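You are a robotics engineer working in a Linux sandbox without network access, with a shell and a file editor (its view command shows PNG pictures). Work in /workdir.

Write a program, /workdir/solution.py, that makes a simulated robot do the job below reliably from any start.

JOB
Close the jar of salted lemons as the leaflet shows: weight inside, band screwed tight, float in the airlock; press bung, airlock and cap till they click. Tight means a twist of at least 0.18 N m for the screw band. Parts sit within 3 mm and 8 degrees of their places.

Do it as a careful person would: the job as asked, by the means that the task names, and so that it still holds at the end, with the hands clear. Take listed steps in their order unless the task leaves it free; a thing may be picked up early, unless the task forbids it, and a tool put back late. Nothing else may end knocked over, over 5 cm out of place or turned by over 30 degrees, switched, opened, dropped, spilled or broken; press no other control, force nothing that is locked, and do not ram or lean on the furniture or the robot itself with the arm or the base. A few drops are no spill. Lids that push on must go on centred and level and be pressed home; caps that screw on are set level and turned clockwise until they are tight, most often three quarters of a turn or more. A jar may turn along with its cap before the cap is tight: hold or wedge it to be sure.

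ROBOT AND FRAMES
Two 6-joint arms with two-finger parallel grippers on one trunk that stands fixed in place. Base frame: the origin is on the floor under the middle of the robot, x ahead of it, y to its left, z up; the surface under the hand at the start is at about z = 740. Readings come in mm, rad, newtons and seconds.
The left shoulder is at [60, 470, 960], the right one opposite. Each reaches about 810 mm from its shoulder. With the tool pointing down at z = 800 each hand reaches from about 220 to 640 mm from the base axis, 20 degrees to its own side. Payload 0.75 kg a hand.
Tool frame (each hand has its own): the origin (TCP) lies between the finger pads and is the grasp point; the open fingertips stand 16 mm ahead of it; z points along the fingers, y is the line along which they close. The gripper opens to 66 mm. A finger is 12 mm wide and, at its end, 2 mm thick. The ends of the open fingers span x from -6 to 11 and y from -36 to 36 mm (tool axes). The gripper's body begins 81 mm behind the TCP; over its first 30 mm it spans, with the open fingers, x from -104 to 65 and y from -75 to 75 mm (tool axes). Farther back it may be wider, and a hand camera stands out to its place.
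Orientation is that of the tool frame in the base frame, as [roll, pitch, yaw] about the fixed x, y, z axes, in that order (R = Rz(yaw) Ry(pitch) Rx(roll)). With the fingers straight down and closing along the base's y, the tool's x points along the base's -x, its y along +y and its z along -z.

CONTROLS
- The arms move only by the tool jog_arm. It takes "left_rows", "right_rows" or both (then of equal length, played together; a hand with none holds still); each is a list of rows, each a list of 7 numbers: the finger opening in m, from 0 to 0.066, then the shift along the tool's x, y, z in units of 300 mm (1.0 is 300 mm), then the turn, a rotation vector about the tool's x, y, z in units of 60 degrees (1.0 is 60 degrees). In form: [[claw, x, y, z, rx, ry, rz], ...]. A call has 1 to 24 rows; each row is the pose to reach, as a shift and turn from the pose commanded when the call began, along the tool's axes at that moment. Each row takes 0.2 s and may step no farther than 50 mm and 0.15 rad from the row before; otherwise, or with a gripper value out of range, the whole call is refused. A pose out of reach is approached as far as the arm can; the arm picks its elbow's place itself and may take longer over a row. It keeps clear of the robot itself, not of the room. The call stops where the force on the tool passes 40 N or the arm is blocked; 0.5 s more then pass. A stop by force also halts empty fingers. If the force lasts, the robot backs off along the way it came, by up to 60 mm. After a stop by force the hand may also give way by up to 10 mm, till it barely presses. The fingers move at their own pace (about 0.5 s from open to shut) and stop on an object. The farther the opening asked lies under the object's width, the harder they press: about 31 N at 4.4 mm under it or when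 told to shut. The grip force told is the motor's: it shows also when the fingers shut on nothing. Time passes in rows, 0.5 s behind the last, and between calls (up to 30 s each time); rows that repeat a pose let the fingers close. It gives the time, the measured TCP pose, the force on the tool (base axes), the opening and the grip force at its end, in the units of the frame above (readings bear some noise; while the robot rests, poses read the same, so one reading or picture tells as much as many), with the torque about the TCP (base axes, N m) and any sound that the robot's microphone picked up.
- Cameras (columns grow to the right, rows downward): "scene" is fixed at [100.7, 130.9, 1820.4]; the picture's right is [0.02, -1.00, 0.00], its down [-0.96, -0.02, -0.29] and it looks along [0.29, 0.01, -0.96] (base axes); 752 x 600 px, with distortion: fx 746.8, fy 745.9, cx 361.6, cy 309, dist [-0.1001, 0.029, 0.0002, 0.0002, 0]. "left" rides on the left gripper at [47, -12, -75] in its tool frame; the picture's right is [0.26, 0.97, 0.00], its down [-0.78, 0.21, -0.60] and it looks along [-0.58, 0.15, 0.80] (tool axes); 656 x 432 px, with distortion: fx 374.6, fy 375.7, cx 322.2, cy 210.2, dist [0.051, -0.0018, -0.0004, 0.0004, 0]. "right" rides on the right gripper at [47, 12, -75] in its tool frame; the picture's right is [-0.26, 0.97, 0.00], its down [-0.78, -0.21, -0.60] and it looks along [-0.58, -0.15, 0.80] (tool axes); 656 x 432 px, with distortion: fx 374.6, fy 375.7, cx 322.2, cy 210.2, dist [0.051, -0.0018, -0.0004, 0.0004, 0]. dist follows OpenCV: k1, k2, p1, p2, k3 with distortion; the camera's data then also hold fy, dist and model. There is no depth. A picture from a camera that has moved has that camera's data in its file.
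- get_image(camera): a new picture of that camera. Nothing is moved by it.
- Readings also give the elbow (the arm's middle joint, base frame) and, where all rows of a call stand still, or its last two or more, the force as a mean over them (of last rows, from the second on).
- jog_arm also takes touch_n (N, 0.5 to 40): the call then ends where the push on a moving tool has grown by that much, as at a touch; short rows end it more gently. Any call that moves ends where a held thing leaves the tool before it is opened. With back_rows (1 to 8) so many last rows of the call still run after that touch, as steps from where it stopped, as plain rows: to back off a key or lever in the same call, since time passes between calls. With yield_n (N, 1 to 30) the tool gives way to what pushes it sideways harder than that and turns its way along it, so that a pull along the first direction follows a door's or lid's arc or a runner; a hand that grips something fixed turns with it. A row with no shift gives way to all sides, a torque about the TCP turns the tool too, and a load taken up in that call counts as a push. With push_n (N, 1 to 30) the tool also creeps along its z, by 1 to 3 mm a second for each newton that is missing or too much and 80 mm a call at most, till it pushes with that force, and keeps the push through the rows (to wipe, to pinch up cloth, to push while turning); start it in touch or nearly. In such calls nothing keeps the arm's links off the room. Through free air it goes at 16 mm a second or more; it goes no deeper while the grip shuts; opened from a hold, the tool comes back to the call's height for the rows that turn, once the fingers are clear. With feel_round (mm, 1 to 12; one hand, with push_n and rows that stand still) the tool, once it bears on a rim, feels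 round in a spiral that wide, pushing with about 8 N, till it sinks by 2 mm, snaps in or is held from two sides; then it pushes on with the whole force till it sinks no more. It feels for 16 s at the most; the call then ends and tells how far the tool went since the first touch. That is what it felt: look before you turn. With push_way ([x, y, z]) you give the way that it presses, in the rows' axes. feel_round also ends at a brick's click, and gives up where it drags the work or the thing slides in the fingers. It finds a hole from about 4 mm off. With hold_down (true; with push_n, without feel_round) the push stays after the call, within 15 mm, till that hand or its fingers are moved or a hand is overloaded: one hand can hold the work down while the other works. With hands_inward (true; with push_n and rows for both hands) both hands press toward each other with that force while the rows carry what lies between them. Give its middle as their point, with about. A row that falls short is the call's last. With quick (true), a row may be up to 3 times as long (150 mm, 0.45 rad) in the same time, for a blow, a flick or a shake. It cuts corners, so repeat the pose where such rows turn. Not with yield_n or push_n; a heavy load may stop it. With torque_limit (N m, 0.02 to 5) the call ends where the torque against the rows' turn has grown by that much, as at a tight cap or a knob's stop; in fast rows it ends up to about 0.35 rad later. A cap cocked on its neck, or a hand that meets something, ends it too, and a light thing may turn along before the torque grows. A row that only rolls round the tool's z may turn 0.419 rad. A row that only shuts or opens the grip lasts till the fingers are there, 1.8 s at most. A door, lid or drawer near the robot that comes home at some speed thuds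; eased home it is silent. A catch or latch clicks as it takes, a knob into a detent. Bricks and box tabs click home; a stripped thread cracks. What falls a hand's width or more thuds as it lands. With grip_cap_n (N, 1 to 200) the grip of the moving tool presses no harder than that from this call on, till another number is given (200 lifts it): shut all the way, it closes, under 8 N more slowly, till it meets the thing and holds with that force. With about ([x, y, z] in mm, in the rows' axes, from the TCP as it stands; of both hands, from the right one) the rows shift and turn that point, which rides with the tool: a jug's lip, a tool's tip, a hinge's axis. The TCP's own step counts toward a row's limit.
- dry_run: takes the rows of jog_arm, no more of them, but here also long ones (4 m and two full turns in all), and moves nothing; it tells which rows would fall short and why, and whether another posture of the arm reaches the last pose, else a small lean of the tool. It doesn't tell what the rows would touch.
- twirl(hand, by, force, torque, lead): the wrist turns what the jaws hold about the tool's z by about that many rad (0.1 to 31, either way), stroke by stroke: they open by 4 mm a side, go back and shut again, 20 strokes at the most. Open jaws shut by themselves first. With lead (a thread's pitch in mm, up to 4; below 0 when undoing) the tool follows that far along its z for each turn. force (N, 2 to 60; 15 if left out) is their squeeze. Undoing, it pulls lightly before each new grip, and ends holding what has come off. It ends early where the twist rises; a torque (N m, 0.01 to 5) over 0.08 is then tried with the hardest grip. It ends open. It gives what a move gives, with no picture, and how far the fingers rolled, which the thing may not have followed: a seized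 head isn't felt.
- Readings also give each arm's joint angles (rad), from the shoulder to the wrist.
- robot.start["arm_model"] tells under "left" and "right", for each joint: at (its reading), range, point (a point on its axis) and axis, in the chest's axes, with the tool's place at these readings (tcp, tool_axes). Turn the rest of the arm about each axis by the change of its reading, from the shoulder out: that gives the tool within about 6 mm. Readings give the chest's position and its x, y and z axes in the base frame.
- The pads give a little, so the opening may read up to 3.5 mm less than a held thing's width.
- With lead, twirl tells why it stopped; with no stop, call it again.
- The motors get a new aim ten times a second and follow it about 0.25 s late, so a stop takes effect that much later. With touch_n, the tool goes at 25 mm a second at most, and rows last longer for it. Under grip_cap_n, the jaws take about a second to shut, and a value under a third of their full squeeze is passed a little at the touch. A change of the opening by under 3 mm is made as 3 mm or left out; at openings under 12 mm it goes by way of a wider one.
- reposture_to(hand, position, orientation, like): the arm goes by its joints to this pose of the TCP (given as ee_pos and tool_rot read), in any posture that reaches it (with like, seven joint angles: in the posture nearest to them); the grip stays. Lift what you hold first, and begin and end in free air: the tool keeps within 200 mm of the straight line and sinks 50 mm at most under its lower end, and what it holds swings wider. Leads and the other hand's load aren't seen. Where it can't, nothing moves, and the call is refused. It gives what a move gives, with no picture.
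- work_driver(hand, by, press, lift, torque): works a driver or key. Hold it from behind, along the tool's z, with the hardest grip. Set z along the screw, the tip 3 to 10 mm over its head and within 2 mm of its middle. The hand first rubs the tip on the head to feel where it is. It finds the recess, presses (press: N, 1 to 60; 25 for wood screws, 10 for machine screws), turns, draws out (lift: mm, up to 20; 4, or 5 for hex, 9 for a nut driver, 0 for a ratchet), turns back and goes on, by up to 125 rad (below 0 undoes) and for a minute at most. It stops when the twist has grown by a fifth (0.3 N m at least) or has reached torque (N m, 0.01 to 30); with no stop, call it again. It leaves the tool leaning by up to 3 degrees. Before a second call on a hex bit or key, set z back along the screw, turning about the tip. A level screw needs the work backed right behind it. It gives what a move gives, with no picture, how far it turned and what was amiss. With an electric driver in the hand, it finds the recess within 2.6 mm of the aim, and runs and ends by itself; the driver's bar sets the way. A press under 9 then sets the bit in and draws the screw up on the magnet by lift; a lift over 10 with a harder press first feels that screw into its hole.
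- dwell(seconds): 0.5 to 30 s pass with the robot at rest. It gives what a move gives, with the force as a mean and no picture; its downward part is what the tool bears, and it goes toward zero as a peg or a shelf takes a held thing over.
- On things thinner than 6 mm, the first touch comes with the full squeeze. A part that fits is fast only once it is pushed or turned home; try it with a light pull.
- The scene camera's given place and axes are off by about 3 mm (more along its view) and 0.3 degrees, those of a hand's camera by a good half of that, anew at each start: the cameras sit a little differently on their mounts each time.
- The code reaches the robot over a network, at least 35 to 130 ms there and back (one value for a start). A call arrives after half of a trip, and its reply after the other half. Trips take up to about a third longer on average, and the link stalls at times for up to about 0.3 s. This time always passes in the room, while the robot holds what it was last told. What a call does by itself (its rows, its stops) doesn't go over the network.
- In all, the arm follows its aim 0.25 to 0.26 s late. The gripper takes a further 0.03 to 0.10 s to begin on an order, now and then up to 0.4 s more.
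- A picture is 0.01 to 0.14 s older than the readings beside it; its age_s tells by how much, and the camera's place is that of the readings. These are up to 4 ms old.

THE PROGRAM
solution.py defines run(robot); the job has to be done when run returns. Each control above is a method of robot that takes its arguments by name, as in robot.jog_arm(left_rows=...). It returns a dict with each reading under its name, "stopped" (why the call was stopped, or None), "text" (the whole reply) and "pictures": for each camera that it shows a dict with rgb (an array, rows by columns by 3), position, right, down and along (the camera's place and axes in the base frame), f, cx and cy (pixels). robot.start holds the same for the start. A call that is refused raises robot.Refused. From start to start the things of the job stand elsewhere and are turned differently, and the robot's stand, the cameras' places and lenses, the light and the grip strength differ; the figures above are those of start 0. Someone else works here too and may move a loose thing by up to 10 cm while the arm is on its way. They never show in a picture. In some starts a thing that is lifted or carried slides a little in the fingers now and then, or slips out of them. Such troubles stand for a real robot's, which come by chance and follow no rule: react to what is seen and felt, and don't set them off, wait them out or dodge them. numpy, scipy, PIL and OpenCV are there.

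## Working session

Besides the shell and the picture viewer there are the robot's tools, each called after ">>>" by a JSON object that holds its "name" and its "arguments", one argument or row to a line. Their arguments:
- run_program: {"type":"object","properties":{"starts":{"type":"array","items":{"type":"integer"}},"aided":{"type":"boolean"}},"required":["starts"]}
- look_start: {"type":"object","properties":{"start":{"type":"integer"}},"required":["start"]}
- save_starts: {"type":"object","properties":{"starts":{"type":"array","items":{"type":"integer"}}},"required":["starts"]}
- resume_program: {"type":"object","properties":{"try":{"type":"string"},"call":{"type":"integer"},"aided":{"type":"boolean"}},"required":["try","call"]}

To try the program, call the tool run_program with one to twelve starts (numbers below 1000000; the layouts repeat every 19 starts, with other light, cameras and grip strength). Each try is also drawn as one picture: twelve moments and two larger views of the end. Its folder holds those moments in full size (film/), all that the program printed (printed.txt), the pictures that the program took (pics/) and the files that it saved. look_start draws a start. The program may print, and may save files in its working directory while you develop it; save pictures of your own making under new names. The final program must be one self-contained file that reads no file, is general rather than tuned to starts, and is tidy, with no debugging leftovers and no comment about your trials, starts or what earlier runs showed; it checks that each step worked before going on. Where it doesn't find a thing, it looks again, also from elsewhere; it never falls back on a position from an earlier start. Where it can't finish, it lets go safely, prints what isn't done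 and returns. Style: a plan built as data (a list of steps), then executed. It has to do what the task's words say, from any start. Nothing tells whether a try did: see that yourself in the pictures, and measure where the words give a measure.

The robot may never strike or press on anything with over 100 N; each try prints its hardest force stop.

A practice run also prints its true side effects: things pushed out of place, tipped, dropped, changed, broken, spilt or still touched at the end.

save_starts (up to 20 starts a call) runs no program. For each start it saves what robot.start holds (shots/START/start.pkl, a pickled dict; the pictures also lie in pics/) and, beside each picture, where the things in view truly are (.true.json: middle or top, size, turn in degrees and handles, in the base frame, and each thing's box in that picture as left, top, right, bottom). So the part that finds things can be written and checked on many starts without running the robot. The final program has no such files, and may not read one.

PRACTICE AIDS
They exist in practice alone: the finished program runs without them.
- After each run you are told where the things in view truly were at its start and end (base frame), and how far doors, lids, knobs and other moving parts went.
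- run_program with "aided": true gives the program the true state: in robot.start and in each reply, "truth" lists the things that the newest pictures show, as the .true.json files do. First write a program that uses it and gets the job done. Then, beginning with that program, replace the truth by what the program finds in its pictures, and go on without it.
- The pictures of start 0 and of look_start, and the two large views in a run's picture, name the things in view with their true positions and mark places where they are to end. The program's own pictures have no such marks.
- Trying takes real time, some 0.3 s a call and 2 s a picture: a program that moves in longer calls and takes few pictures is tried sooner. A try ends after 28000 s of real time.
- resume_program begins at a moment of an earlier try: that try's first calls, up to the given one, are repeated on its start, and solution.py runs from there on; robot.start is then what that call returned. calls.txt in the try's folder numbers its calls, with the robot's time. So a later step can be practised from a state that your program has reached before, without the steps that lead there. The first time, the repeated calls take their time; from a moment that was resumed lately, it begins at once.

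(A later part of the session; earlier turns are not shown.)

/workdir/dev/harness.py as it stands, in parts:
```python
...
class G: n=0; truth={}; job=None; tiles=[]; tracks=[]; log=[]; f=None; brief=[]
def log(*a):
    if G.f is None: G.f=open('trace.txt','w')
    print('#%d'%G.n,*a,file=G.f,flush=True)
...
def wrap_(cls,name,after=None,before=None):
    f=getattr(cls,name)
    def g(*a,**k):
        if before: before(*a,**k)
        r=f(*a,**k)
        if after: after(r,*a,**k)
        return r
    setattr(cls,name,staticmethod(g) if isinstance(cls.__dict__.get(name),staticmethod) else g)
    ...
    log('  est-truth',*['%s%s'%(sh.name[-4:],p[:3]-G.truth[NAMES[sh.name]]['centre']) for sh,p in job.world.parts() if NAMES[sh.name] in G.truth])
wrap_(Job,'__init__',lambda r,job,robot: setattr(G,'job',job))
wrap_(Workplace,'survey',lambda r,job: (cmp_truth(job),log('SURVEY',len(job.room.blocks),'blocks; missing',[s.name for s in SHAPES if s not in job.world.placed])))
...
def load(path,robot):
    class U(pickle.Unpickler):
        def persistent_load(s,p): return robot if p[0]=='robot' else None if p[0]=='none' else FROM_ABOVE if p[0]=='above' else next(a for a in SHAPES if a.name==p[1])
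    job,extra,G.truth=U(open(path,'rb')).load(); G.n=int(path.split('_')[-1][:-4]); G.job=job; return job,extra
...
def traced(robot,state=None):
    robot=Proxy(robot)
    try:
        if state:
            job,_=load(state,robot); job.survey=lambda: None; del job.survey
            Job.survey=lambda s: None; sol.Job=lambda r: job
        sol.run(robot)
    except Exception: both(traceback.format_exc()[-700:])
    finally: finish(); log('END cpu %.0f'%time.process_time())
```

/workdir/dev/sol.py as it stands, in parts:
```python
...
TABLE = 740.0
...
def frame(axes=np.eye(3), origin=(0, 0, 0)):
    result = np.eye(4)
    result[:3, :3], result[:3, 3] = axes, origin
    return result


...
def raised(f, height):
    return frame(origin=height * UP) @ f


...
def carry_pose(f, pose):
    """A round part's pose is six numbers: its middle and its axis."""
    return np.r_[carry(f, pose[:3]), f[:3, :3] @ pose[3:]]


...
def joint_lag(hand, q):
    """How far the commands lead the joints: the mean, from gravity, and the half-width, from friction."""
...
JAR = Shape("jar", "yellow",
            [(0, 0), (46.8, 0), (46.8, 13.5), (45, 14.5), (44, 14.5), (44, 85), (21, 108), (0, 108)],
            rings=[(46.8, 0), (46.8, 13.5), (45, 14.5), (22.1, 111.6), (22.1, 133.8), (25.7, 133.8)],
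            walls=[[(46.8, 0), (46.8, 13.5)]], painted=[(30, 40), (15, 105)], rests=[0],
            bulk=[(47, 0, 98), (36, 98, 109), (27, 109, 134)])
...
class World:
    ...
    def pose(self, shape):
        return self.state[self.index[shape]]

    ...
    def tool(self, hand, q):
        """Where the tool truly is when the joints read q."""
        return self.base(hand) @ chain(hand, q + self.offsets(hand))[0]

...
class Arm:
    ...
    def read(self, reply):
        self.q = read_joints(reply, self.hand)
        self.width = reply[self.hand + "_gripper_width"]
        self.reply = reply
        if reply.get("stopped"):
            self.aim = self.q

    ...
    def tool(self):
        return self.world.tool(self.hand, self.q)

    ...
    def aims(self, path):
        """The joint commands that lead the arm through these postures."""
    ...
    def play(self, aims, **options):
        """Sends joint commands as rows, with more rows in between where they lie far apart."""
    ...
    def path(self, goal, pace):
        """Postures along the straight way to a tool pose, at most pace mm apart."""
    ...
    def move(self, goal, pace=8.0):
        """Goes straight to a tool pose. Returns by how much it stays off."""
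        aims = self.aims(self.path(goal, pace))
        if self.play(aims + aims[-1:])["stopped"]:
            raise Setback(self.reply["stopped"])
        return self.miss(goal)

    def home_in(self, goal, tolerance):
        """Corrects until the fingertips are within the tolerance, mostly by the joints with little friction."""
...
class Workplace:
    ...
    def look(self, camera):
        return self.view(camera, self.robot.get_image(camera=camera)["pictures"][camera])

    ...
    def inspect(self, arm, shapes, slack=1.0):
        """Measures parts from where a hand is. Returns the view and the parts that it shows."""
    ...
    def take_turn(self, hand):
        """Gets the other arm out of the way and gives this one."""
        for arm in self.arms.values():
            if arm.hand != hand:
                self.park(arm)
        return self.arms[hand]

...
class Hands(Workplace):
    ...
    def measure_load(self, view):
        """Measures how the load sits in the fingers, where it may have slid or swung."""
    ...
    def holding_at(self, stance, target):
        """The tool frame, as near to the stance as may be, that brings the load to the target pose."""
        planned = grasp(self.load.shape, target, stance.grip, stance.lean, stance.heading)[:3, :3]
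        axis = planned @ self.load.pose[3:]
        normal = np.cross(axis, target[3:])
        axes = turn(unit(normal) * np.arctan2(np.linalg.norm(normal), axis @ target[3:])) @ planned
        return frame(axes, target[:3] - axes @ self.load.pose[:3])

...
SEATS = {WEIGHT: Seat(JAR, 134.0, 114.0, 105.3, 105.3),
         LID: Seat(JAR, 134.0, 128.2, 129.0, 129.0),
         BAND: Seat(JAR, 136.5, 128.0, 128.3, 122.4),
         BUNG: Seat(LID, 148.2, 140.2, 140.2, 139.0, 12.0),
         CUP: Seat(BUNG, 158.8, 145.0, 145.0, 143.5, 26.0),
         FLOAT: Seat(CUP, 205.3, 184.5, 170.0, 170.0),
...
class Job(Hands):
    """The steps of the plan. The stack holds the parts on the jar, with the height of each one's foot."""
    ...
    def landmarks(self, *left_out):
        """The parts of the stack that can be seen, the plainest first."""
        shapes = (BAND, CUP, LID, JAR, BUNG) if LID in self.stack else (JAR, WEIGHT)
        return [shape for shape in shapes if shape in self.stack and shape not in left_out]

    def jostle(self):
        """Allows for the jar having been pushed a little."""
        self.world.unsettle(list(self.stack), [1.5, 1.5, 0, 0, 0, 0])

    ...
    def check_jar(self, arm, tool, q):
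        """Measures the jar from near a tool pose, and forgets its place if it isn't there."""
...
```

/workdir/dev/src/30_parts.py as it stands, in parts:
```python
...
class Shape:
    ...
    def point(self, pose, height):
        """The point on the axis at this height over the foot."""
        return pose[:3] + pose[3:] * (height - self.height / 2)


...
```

View /workdir/tmp/v.png

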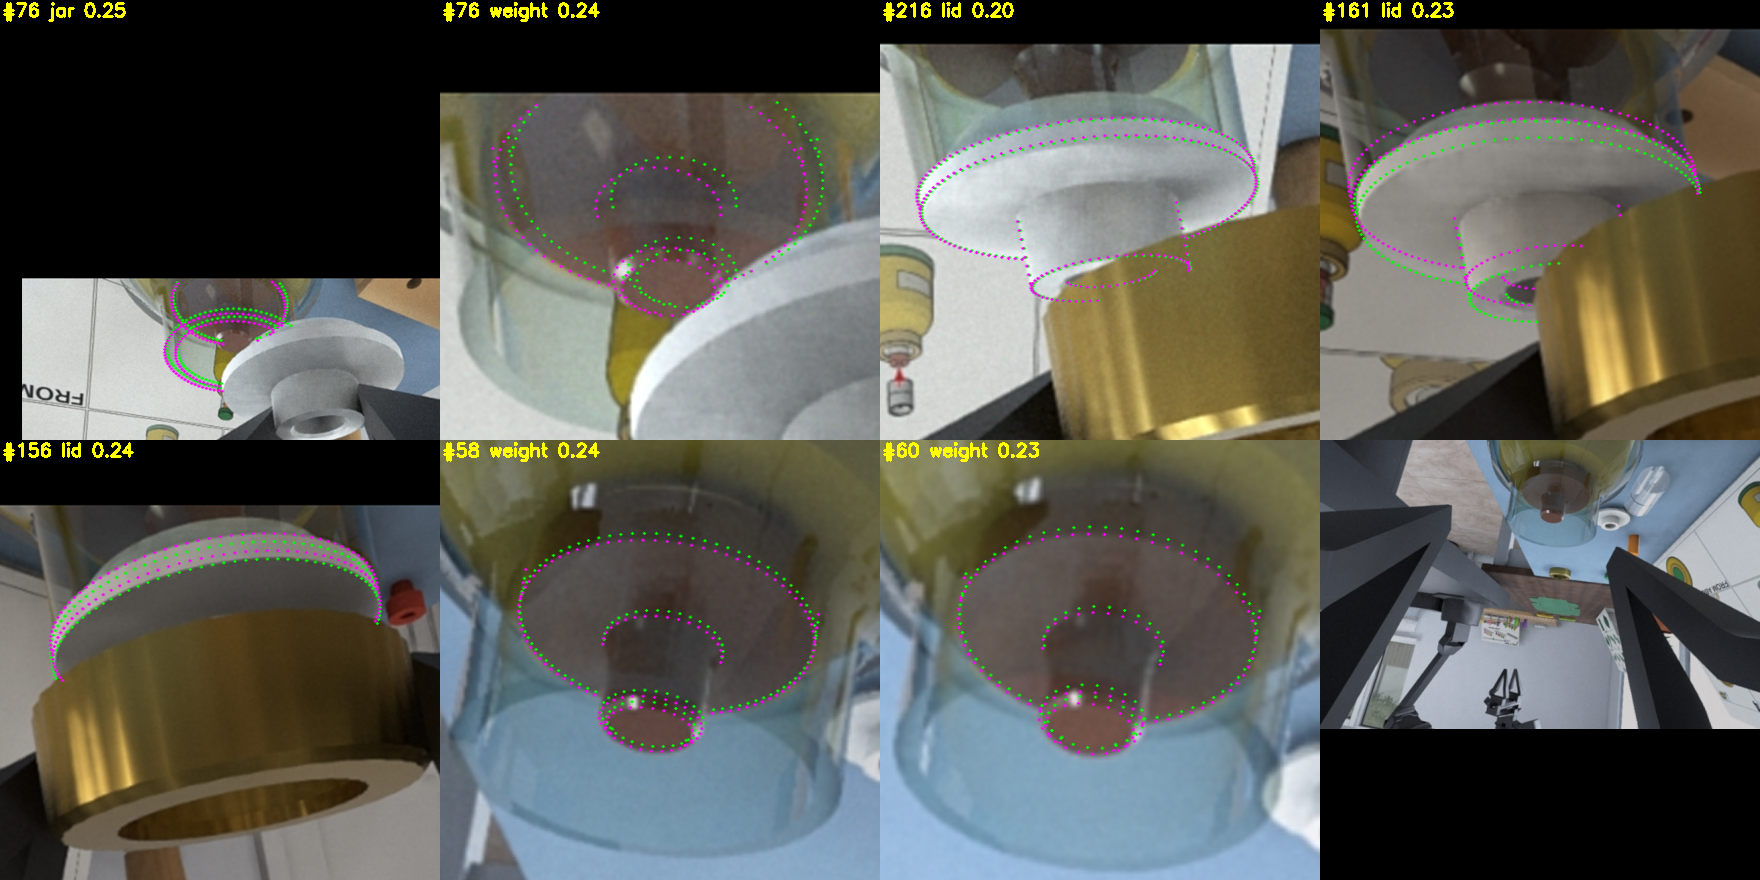

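```bash
cd /workdir && awk '/STEP place band/{c++} c==1' runs/032_start46/trace.txt | grep -v travel | cut -c1-100 | sed -n '12,50p'; echo; sed -n '/^#19[5-9] /p;/^#20[0-4] /p' runs/032_start48/trace.txt | cut -c1-110; grep -E "put|take" runs/032_start48/trace.txt | cut -c1-70 | uniq -f1 | tail -12;  sed -n '/^#74[0-6] /p' runs/032_start48/trace.txt | cut -c1-110
```

```text
#108     move z41.1 off [ 0.2  0.2 -1.1] F [ 1.  -1.  -8.6]
#109   see band q0.71 sh0.98 d [-0.2 -0.3 -0.1] tilt [-0.   0.2  0. ] rng 98
#109  put band left c0.0 w58 lean 24 head 310 open 66 q[ 0.9  0.8  1.  -0.   0.9 -0.1]
#112     move z200.5 off [ 0.5 -0.3  1. ] F [ 2.3 -4.1  4.6]
#113   see lid q0.63 sh1.00 d [-0.2  1.1 -0.6] tilt [ 0.4 -0.2 -0.2] rng 186
#114     move z198.1 off [ 0.  -0.1  0.9] F [ 1.8 -2.2  5. ]
#115   see lid q0.63 sh1.00 d [ 0.1  0.1 -0.1] tilt [ 0.3 -0.2 -0.1] rng 184
#116     move z162.7 off [ 0.7 -0.6  1.9] F [-12.7  14.9  -0.9]
#117     move z150.7 off [1.  0.4 0.6] F [ 1.6 -2.2  5.2]
#118   see lid q0.32 sh0.56 d [-0.2  0.4  0.1] tilt [ 0.1 -0.  -0. ] rng 108
#118   see band q0.66 sh0.98 d [-0.1 -0.   0.1] tilt [ 0.1 -0.2 -0. ] rng 98
#119     move z145.8 off [-0.4 -0.5  0. ] F [-3.5  3.4  2.1]
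#120     move z136.8 off [ 0.5 -2.3  4.3] F [ 5.  -6.7  7.6]
#121     move z133.8 off [ 0.2 -2.4  6.2] F [-0.3 -1.5  9. ]
#121     lower short 3.2
#122   see band q0.63 sh0.98 d [ 0.6  0.1 -0.5] tilt [-8.6 -1.4  4.8] rng 97
#123     move z163.0 off [ 1.1  0.4 -2.8] F [ 13.2 -16.9  -2.1]
#124     move z151.0 off [-0.2 -0.8 -0. ] F [ 0.8 -1.   5.5]
#125   see lid q0.32 sh0.46 d [-0.9 -0.8  1. ] tilt [-0.8  0.4  0.5] rng 106
#125   see band q0.64 sh0.98 d [-0.1 -0.  -0.2] tilt [ 1.   0.1 -0.7] rng 97
#126     move z145.7 off [ 1.4 -0.4  1.8] F [-12.   13.6  -1.1]
#135     move z136.7 off [ 1.4 -2.   6.9] F [ 2.2 -3.1 10.1]
#136     move z133.7 off [ 2. -3.  9.] F [ 2.6 -3.3 12.5]
#136     lower short 6.0
#137   see band q0.66 sh0.98 d [ 0.1  0.1 -0.4] tilt [-3.6 -0.4  2.5] rng 97
#138     move z162.7 off [-0.6 -0.3 -2.5] F [ 14.  -16.5  -3. ]
#139     move z150.7 off [1.2 0.1 0.2] F [ 1.6 -1.2  5.6]
#140   see lid q0.37 sh0.37 d [ 0.4  0.6 -0.2] tilt [-0.3  0.2  0.3] rng 103
#140   see band q0.64 sh0.98 d [ 0. -0. -0.] tilt [-0.1 -0.   0.1] rng 96
#141     move z145.7 off [-0.1 -0.5  0.9] F [ 0.8 -0.7  4.6]
#142     move z136.7 off [ 1.8 -2.1  7.2] F [ 2.2 -3.1 10.4]
#143     move z133.7 off [ 2.6 -2.9  9.4] F [-2.5  1.1 10.5]
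#143     lower short 6.4
#144   see band q0.62 sh0.99 d [ 0.1 -0.  -0.5] tilt [-3.3  0.4  2.7] rng 96
#145     move z162.7 off [-0.8  1.  -4. ] F [ 13.2 -14.3  -3.6]
#146     move z150.7 off [-1.1 -0.5  2. ] F [ 1.8 -0.7  4.8]
#147   see lid q0.33 sh0.34 d [-0.1 -0.2  0.1] tilt [ 0.   0.4 -0. ] rng 104
#147   see band q0.62 sh0.99 d [ 0.  0. -0.] tilt [-0.1 -0.   0.1] rng 96
#148     move z145.7 off [-1.6 -0.8 -1.7] F [-4.8  3.4  4.2]

#197 reposture_to REFUSED it found no way there; nothing moved
#200   travel left gap 25 [ 1.1  0.9  1.8 -2.3  0.9  2.7]
#201   see band q0.50 sh1.00 d [ 1.6 -0.4  0.1] tilt [-0.5 -0.7  1.5] rng 94
#202     move z14.9 off [ 1.5 -5.1 15.7] F [-10.   16.6  26.7]
#203 EVENT jog_arm stopped in row 11 (left hand): the force on the tool passed its limit at 40 N (the readings
#203 !! place the band: stopped in row 11 (left hand): the force on the tool passed its limit at 40 N (the rea
#204     move z101.9 off [ 0.4 -2.   9.6] F [  4.1  -9.1 -11.5]
#204 STEP place band
#204  put band left c0.0 w58 lean 32 head 320 open 66 q[ 0.7  0.6  1.4  0.   0.7 -0.1]
#548  put bung left c0.0 w23 lean 16 head 320 open 39 q[ 0.7  0.7  1. 
#591  take airlock cup left c0.1 w32 lean -70 head 160 open 48 q[ 1.1 
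#604  put airlock cup left c0.3 w32 lean -70 head 200 open 48 q[ 1.   
#630  take float right c0.2 w18 lean 16 head 30 open 34 q[ 0.6  1.   1
#659  take float left c0.0 w18 lean 24 head 310 open 34 q[ 0.9  0.8  1
#676  take float left c0.2 w18 lean 24 head 310 open 34 q[ 0.9  0.9  1
#690  put float left c0.0 w18 lean 24 head 320 open 34 q[ 0.7  0.6  1.
#710  take cap right c0.4 w38 lean 48 head 0 open 54 q[ 0.6  0.8  1.8 
#724  put cap right c2.7 w38 lean 48 head 50 open 54 q[ 0.9  0.9  0.7 
#747  put cap right c2.4 w38 lean 48 head 50 open 54 q[ 0.9  0.9  0.7 
#753  put cap right c2.3 w38 lean 48 head 50 open 54 q[ 0.9  0.9  0.7 
#777  put cap right c2.2 w38 lean 48 head 50 open 54 q[ 0.9  0.9  0.7 
#740     move z244.6 off [ 4.8 -2.4 -1.3] F [-0.3 -0.7  2.7]
#741   see airlock cup q0.35 sh0.88 d [ 0.1  0.1 -0.6] tilt [-0.2  0.4  0.2] rng 190
#742     move z240.2 off [-0.4  0.6 -0.4] F [1.6 3.3 5.2]
#743   see airlock cup q0.37 sh0.93 d [-1.  -0.5  1.3] tilt [ 0.7  0.7 -0.7] rng 190
#744     move z236.6 off [ 0.1 -1.3  2.1] F [-16.4 -21.1  -4.7]
#745     move z224.6 off [ 0.8 -0.9  1.2] F [ 8.1  9.3 -0.9]
#746   see airlock cup q0.30 sh0.35 d [-1.3 -1.  -0.7] tilt [ 0.1  0.2 -0.1] rng 124
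#746   see cap q0.67 sh0.85 d [-0.3 -0.   0.2] tilt [ 3.8  0.3 -3.6] rng 101
#746 !! place the cap: the arm doesn't reach there
```

```bash
cd /workdir && ls runs/032_start46/state*; grep STEP runs/032_start46/trace.txt | tr '\n' ';'; cat > solution.py <<'E'
import sys; sys.path.insert(0,'/workdir/dev')
from harness import *
import harness
def insert(self, shape, put):
    arm, seat = self.load.arm, SEATS[shape]
    goal=lambda h: self.holding_at(put, self.seat(shape, h))
    self.take_turn(arm.hand)
    for off in [(0,0),(2,0),(-2,0),(0,2),(0,-2),(2,2),(-2,-2)]:
        self.check_jar(arm, goal(seat.entry + 30), put.q)
        arm.move(goal(seat.entry + 20)); arm.move(goal(seat.entry + 8))
        view, seen = self.inspect(arm, self.landmarks()); self.measure_load(view)
        arm.home_in(frame(origin=[*off,0])@goal(seat.entry+3),0.7)
        t0=arm.reply['time_s']; a0=self.load.pose[3:]; j0=np.array(G.truth['lemon jar']['centre'])
        r=arm.play([arm.aim]*2, push_n=6, feel_round=4, push_way=(-arm.tool[2,:3]).tolist())
        self.measure_load(self.look(arm.hand)); pose=carry_pose(arm.tool,self.load.pose)
        log('FEEL',off,'t %.1f'%(r['time_s']-t0),'foot %.1f'%(shape.point(pose,0)[2]-TABLE),'xy',(pose-self.world.pose(JAR))[:2],'tilt',np.degrees(pose[3:5]),'F',np.array(r[arm.hand+'_ft_force']),'jar',np.array(G.truth['lemon jar']['centre'])-j0,r['stopped'])
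        arm.aim=arm.q+joint_lag(arm.hand,arm.q)[0]
        arm.play(arm.aims(arm.path(raised(arm.tool,45),8))); self.jostle()
    raise SystemExit
def run(robot):
    Job.insert=insert
    try: traced(robot,'/workdir/runs/032_start46/state_%d.pkl'%N)
    except SystemExit: pass
E
N=$(grep -m1 "STEP place band" runs/032_start46/trace.txt | sed 's/#\([0-9]*\).*/\1/'); echo "N=$N" >> solution.py; echo $N
```

```text
runs/032_start46/state_186.pkl
runs/032_start46/state_21.pkl
runs/032_start46/state_219.pkl
runs/032_start46/state_355.pkl
runs/032_start46/state_392.pkl
runs/032_start46/state_409.pkl
runs/032_start46/state_468.pkl
runs/032_start46/state_502.pkl
runs/032_start46/state_61.pkl
runs/032_start46/state_96.pkl
#21 STEP place weight;#61 STEP place lid;#96 STEP place band;#186 STEP place band;#219 STEP screw band;#355 STEP place bung;#392 STEP press bung;#409 STEP place airlock cup;#468 STEP place float;#502 STEP place cap;96
```

>>> {"name": "resume_program", "arguments": {
  "try": "runs/032_start46",
  "call": 96,
  "aided": true
}}

```text
start 46: the program ran to its end; ended at 113 s after 0 calls; force stops 0; side effects: none; picture: runs/033_start46/film.png
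truly, at the start (base frame, mm): lemon jar middle [473.0, 2.0, 807.0], turned -85.0 degrees; brown weight middle [354.0, 99.0, 751.0], turned 88.0 degrees; white jar lid middle [321.0, -127.0, 750.0], turned 66.0 degrees; orange float middle [426.0, -205.0, 756.0], turned -42.0 degrees; screw band middle [353.0, -22.0, 749.0], turned 135.0 degrees; red bung middle [324.0, 171.0, 750.0], turned 114.0 degrees; airlock cup middle [430.0, 105.0, 756.0], turned -141.0 degrees; green airlock cap middle [508.0, -325.0, 746.0], turned 23.0 degrees; airlock drainer middle [480.0, 230.0, 754.0], turned -90.0 degrees; leaflet middle [650.0, 45.0, 873.0], turned -88.0 degrees
truly, at the end (base frame, mm): lemon jar middle [473.0, 2.0, 807.0], turned -85.0 degrees; brown weight middle [473.0, 4.0, 855.0], turned 57.0 degrees; white jar lid middle [474.0, 2.0, 879.0], turned 26.0 degrees; screw band middle [353.0, -22.0, 749.0], turned 135.0 degrees; red bung middle [324.0, 171.0, 750.0], turned 114.0 degrees; airlock cup middle [430.0, 105.0, 756.0], turned -141.0 degrees; green airlock cap middle [508.0, -325.0, 746.0], turned 23.0 degrees; leaflet middle [650.0, 45.0, 873.0], turned -88.0 degrees; airlock drainer middle [480.0, 230.0, 754.0], turned -90.0 degrees; salt mill middle [690.0, 320.0, 830.0], turned -90.0 degrees
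#96 elf, step.action)(step.shape)
    ~~~~~~~~~~~~~~~~~~~~~~~~~~^^^^^^^^^^^^
  File "/workdir/dev/harness.py", line 34, in g
    if before: before(*a,**k)
               ~~~~~~^^^^^^^^
  File "/workdir/dev/harness.py", line 67, in <lambda>
    wrap_(Job,act,lambda r,job,sh: cmp_truth(job),lambda job,sh,act=act: (save(job),log('STEP',act,sh.name)))
                                                                          ~~~~^^^^^
  File "/workdir/dev/harness.py", line 76, in save
    Pk(open('state_%d.pkl'%G.n,'wb')).dump((job,extra,G.truth))
    ~~~~~~~~~~~~~~~~~~~~~~~~~~~~~~~~~~~~~~^^^^^^^^^^^^^^^^^^^^^
_pickle.PicklingError: Can't pickle <class 'sol.Job'>: it's not the same object as sol.Job
```

```bash
cd /workdir && python - <<'E'
s=open('dev/harness.py').read()
s=s.replace("""            job,_=load(state,robot); job.survey=lambda: None; del job.survey
            Job.survey=lambda s: None; sol.Job=lambda r: job
""","""            job,_=load(state,robot)
            Job.survey=lambda s: None; Job.__init__=lambda s,r: None; Job.__new__=lambda c,*a: job
            fresh=object.__new__(Job); INIT(fresh,robot)
            for k,v in fresh.__dict__.items(): job.__dict__.setdefault(k,v)
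            for h,a in job.arms.items():
                for k,v in fresh.arms[h].__dict__.items(): a.__dict__.setdefault(k,v)
""").replace("wrap_(Job,'__init__'","INIT=Job.__init__\nwrap_(Job,'__init__'")
open('dev/harness.py','w').write(s)
E
```

```text
(no output)
```

>>> {"name": "resume_program", "arguments": {
  "try": "runs/032_start46",
  "call": 96,
  "aided": true
}}

```text
start 46: the program ran to its end; ended at 113 s after 0 calls; force stops 0; side effects: none; picture: runs/034_start46/film.png
truly, at the start (base frame, mm): lemon jar middle [473.0, 2.0, 807.0], turned -85.0 degrees; brown weight middle [354.0, 99.0, 751.0], turned 88.0 degrees; white jar lid middle [321.0, -127.0, 750.0], turned 66.0 degrees; orange float middle [426.0, -205.0, 756.0], turned -42.0 degrees; screw band middle [353.0, -22.0, 749.0], turned 135.0 degrees; red bung middle [324.0, 171.0, 750.0], turned 114.0 degrees; airlock cup middle [430.0, 105.0, 756.0], turned -141.0 degrees; green airlock cap middle [508.0, -325.0, 746.0], turned 23.0 degrees; airlock drainer middle [480.0, 230.0, 754.0], turned -90.0 degrees; leaflet middle [650.0, 45.0, 873.0], turned -88.0 degrees
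truly, at the end (base frame, mm): lemon jar middle [473.0, 2.0, 807.0], turned -85.0 degrees; brown weight middle [473.0, 4.0, 855.0], turned 57.0 degrees; white jar lid middle [474.0, 2.0, 879.0], turned 26.0 degrees; screw band middle [353.0, -22.0, 749.0], turned 135.0 degrees; red bung middle [324.0, 171.0, 750.0], turned 114.0 degrees; airlock cup middle [430.0, 105.0, 756.0], turned -141.0 degrees; green airlock cap middle [508.0, -325.0, 746.0], turned 23.0 degrees; leaflet middle [650.0, 45.0, 873.0], turned -88.0 degrees; airlock drainer middle [480.0, 230.0, 754.0], turned -90.0 degrees; salt mill middle [690.0, 320.0, 830.0], turned -90.0 degrees
#96 Traceback (most recent call last):
  File "/workdir/dev/harness.py", line 90, in traced
    fresh=object.__new__(Job); INIT(fresh,robot)
                               ~~~~^^^^^^^^^^^^^
  File "/workdir/dev/sol.py", line 1421, in __init__
    super().__init__(robot)
    ~~~~~~~~~~~~~~~~^^^^^^^
  File "/workdir/dev/sol.py", line 1065, in __init__
    self.world = World(robot.start)
                 ~~~~~^^^^^^^^^^^^^
  File "/workdir/dev/sol.py", line 573, in __init__
    self.scene, self.mounts = camera_frame(start["pictures"]["scene"]), {}
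                                           ~~~~~~~~~~~~~~~~~^^^^^^^^^
KeyError: 'scene'
```

```bash
cd /workdir && grep -E "FEEL|EVENT|!!" runs/034_start46/trace.txt | cut -c1-260
```

```text
#96 !! Traceback (most recent call last):
```

```bash
cd /workdir && ls shots | head -3 && python - <<'E'
s=open('dev/harness.py').read()
s=s.replace("""            job,_=load(state,robot)
""","""            job,_=load(state,robot); robot.start=pickle.load(open('/workdir/shots/0/start.pkl','rb'))
""")
open('dev/harness.py','w').write(s)
E
```

```text
0
1
10
```

>>> {"name": "resume_program", "arguments": {
  "try": "runs/032_start46",
  "call": 96,
  "aided": true
}}

```text
start 46: the program ran to its end; ended at 364 s after 178 calls; force stops 0; side effects: none; picture: runs/035_start46/film.png
truly, at the start (base frame, mm): lemon jar middle [473.0, 2.0, 807.0], turned -85.0 degrees; brown weight middle [354.0, 99.0, 751.0], turned 88.0 degrees; white jar lid middle [321.0, -127.0, 750.0], turned 66.0 degrees; orange float middle [426.0, -205.0, 756.0], turned -42.0 degrees; screw band middle [353.0, -22.0, 749.0], turned 135.0 degrees; red bung middle [324.0, 171.0, 750.0], turned 114.0 degrees; airlock cup middle [430.0, 105.0, 756.0], turned -141.0 degrees; green airlock cap middle [508.0, -325.0, 746.0], turned 23.0 degrees; airlock drainer middle [480.0, 230.0, 754.0], turned -90.0 degrees; leaflet middle [650.0, 45.0, 873.0], turned -88.0 degrees
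truly, at the end (base frame, mm): lemon jar middle [475.0, 0.0, 807.0], turned -83.0 degrees; brown weight middle [475.0, 1.0, 855.0], turned 58.0 degrees; white jar lid middle [475.0, 0.0, 879.0], turned 23.0 degrees; orange float middle [426.0, -205.0, 756.0], turned -42.0 degrees; screw band middle [398.0, -18.0, 749.0], turned 134.0 degrees; red bung middle [324.0, 171.0, 750.0], turned 114.0 degrees; airlock cup middle [430.0, 105.0, 756.0], turned -141.0 degrees; green airlock cap middle [508.0, -325.0, 746.0], turned 23.0 degrees; airlock drainer middle [480.0, 230.0, 754.0], turned -90.0 degrees; green pizza box lid flap middle [280.0, -745.0, 741.0], turned to 0.0 degrees (shut 90.0, open 0.0)
truly, parts that move: green pizza box lid flap turns from 90 (shut) to 0 (open) degrees: 0 at the start, 0 to 0 on the way, 0 at the end
#160 place the band: the jar isn't where it was
#175 place the band: the jar isn't where it was
#190 place the band: the jar isn't where it was
#205 place the band: the jar isn't where it was
#220 place the band: the jar isn't where it was
#233 place the band: the jar isn't where it was
#246 place the band: the jar isn't where it was
#261 place the band: the jar isn't where it was
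#261 Giving up: the jar isn't where it was
#274 Not done: place the band
#274 Not done: screw the band
#274 Not done: place the bung
#274 Not done: press the bung
#274 Not done: place the airlock cup
#274 Not done: press the airlock cup
#274 Not done: place the float
#274 Not done: place the cap
#274 Not done: press the cap
```

```bash
cd /workdir && grep -E "FEEL|EVENT|!!" runs/035_start46/trace.txt | cut -c1-260
```

```text
#121 EVENT jog_arm stopped in row 2 (left hand): it sank and bears again, or is held from two sides ['the left tool went since the first touch: [1.5, -1.9, -5.4]']
#122 FEEL (0, 0) t 8.8 foot 132.4 xy [ 2.3 -3.1] tilt [ 10.  -10.3] F [-4.1  3.8 -0.4] jar [0. 0. 0.] stopped in row 2 (left hand): it sank and bears again, or is held from two sides; the commanded pose is now the measured one
#142 EVENT jog_arm  ['the left tool went since the first touch: [0.3, 0.1, -0.8]']
#143 FEEL (2, 0) t 17.8 foot 134.6 xy [ 5.3 -1.1] tilt [ 2.7 -2.3] F [ 4.2 -4.7 11.2] jar [1. 0. 1.] None
#154 EVENT jog_arm  ['the left tool went since the first touch: [2.5, -2.8, 0.2]']
#155 FEEL (-2, 0) t 18.2 foot 129.3 xy [ 0.9 -2.7] tilt [ 1.8 -2. ] F [ 2.7 -4.3  8.1] jar [ 0. -2.  2.] None
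#160 !! place the band: the jar isn't where it was
#175 !! place the band: the jar isn't where it was
#190 !! place the band: the jar isn't where it was
#205 !! place the band: the jar isn't where it was
#220 !! place the band: the jar isn't where it was
#233 !! place the band: the jar isn't where it was
#246 !! place the band: the jar isn't where it was
#261 !! place the band: the jar isn't where it was
#261 !! Giving up: the jar isn't where it was
#274 !! Not done: place the band
#274 !! Not done: screw the band
#274 !! Not done: place the bung
#274 !! Not done: press the bung
#274 !! Not done: place the airlock cup
#274 !! Not done: press the airlock cup
#274 !! Not done: place the float
#274 !! Not done: place the cap
#274 !! Not done: press the cap
```

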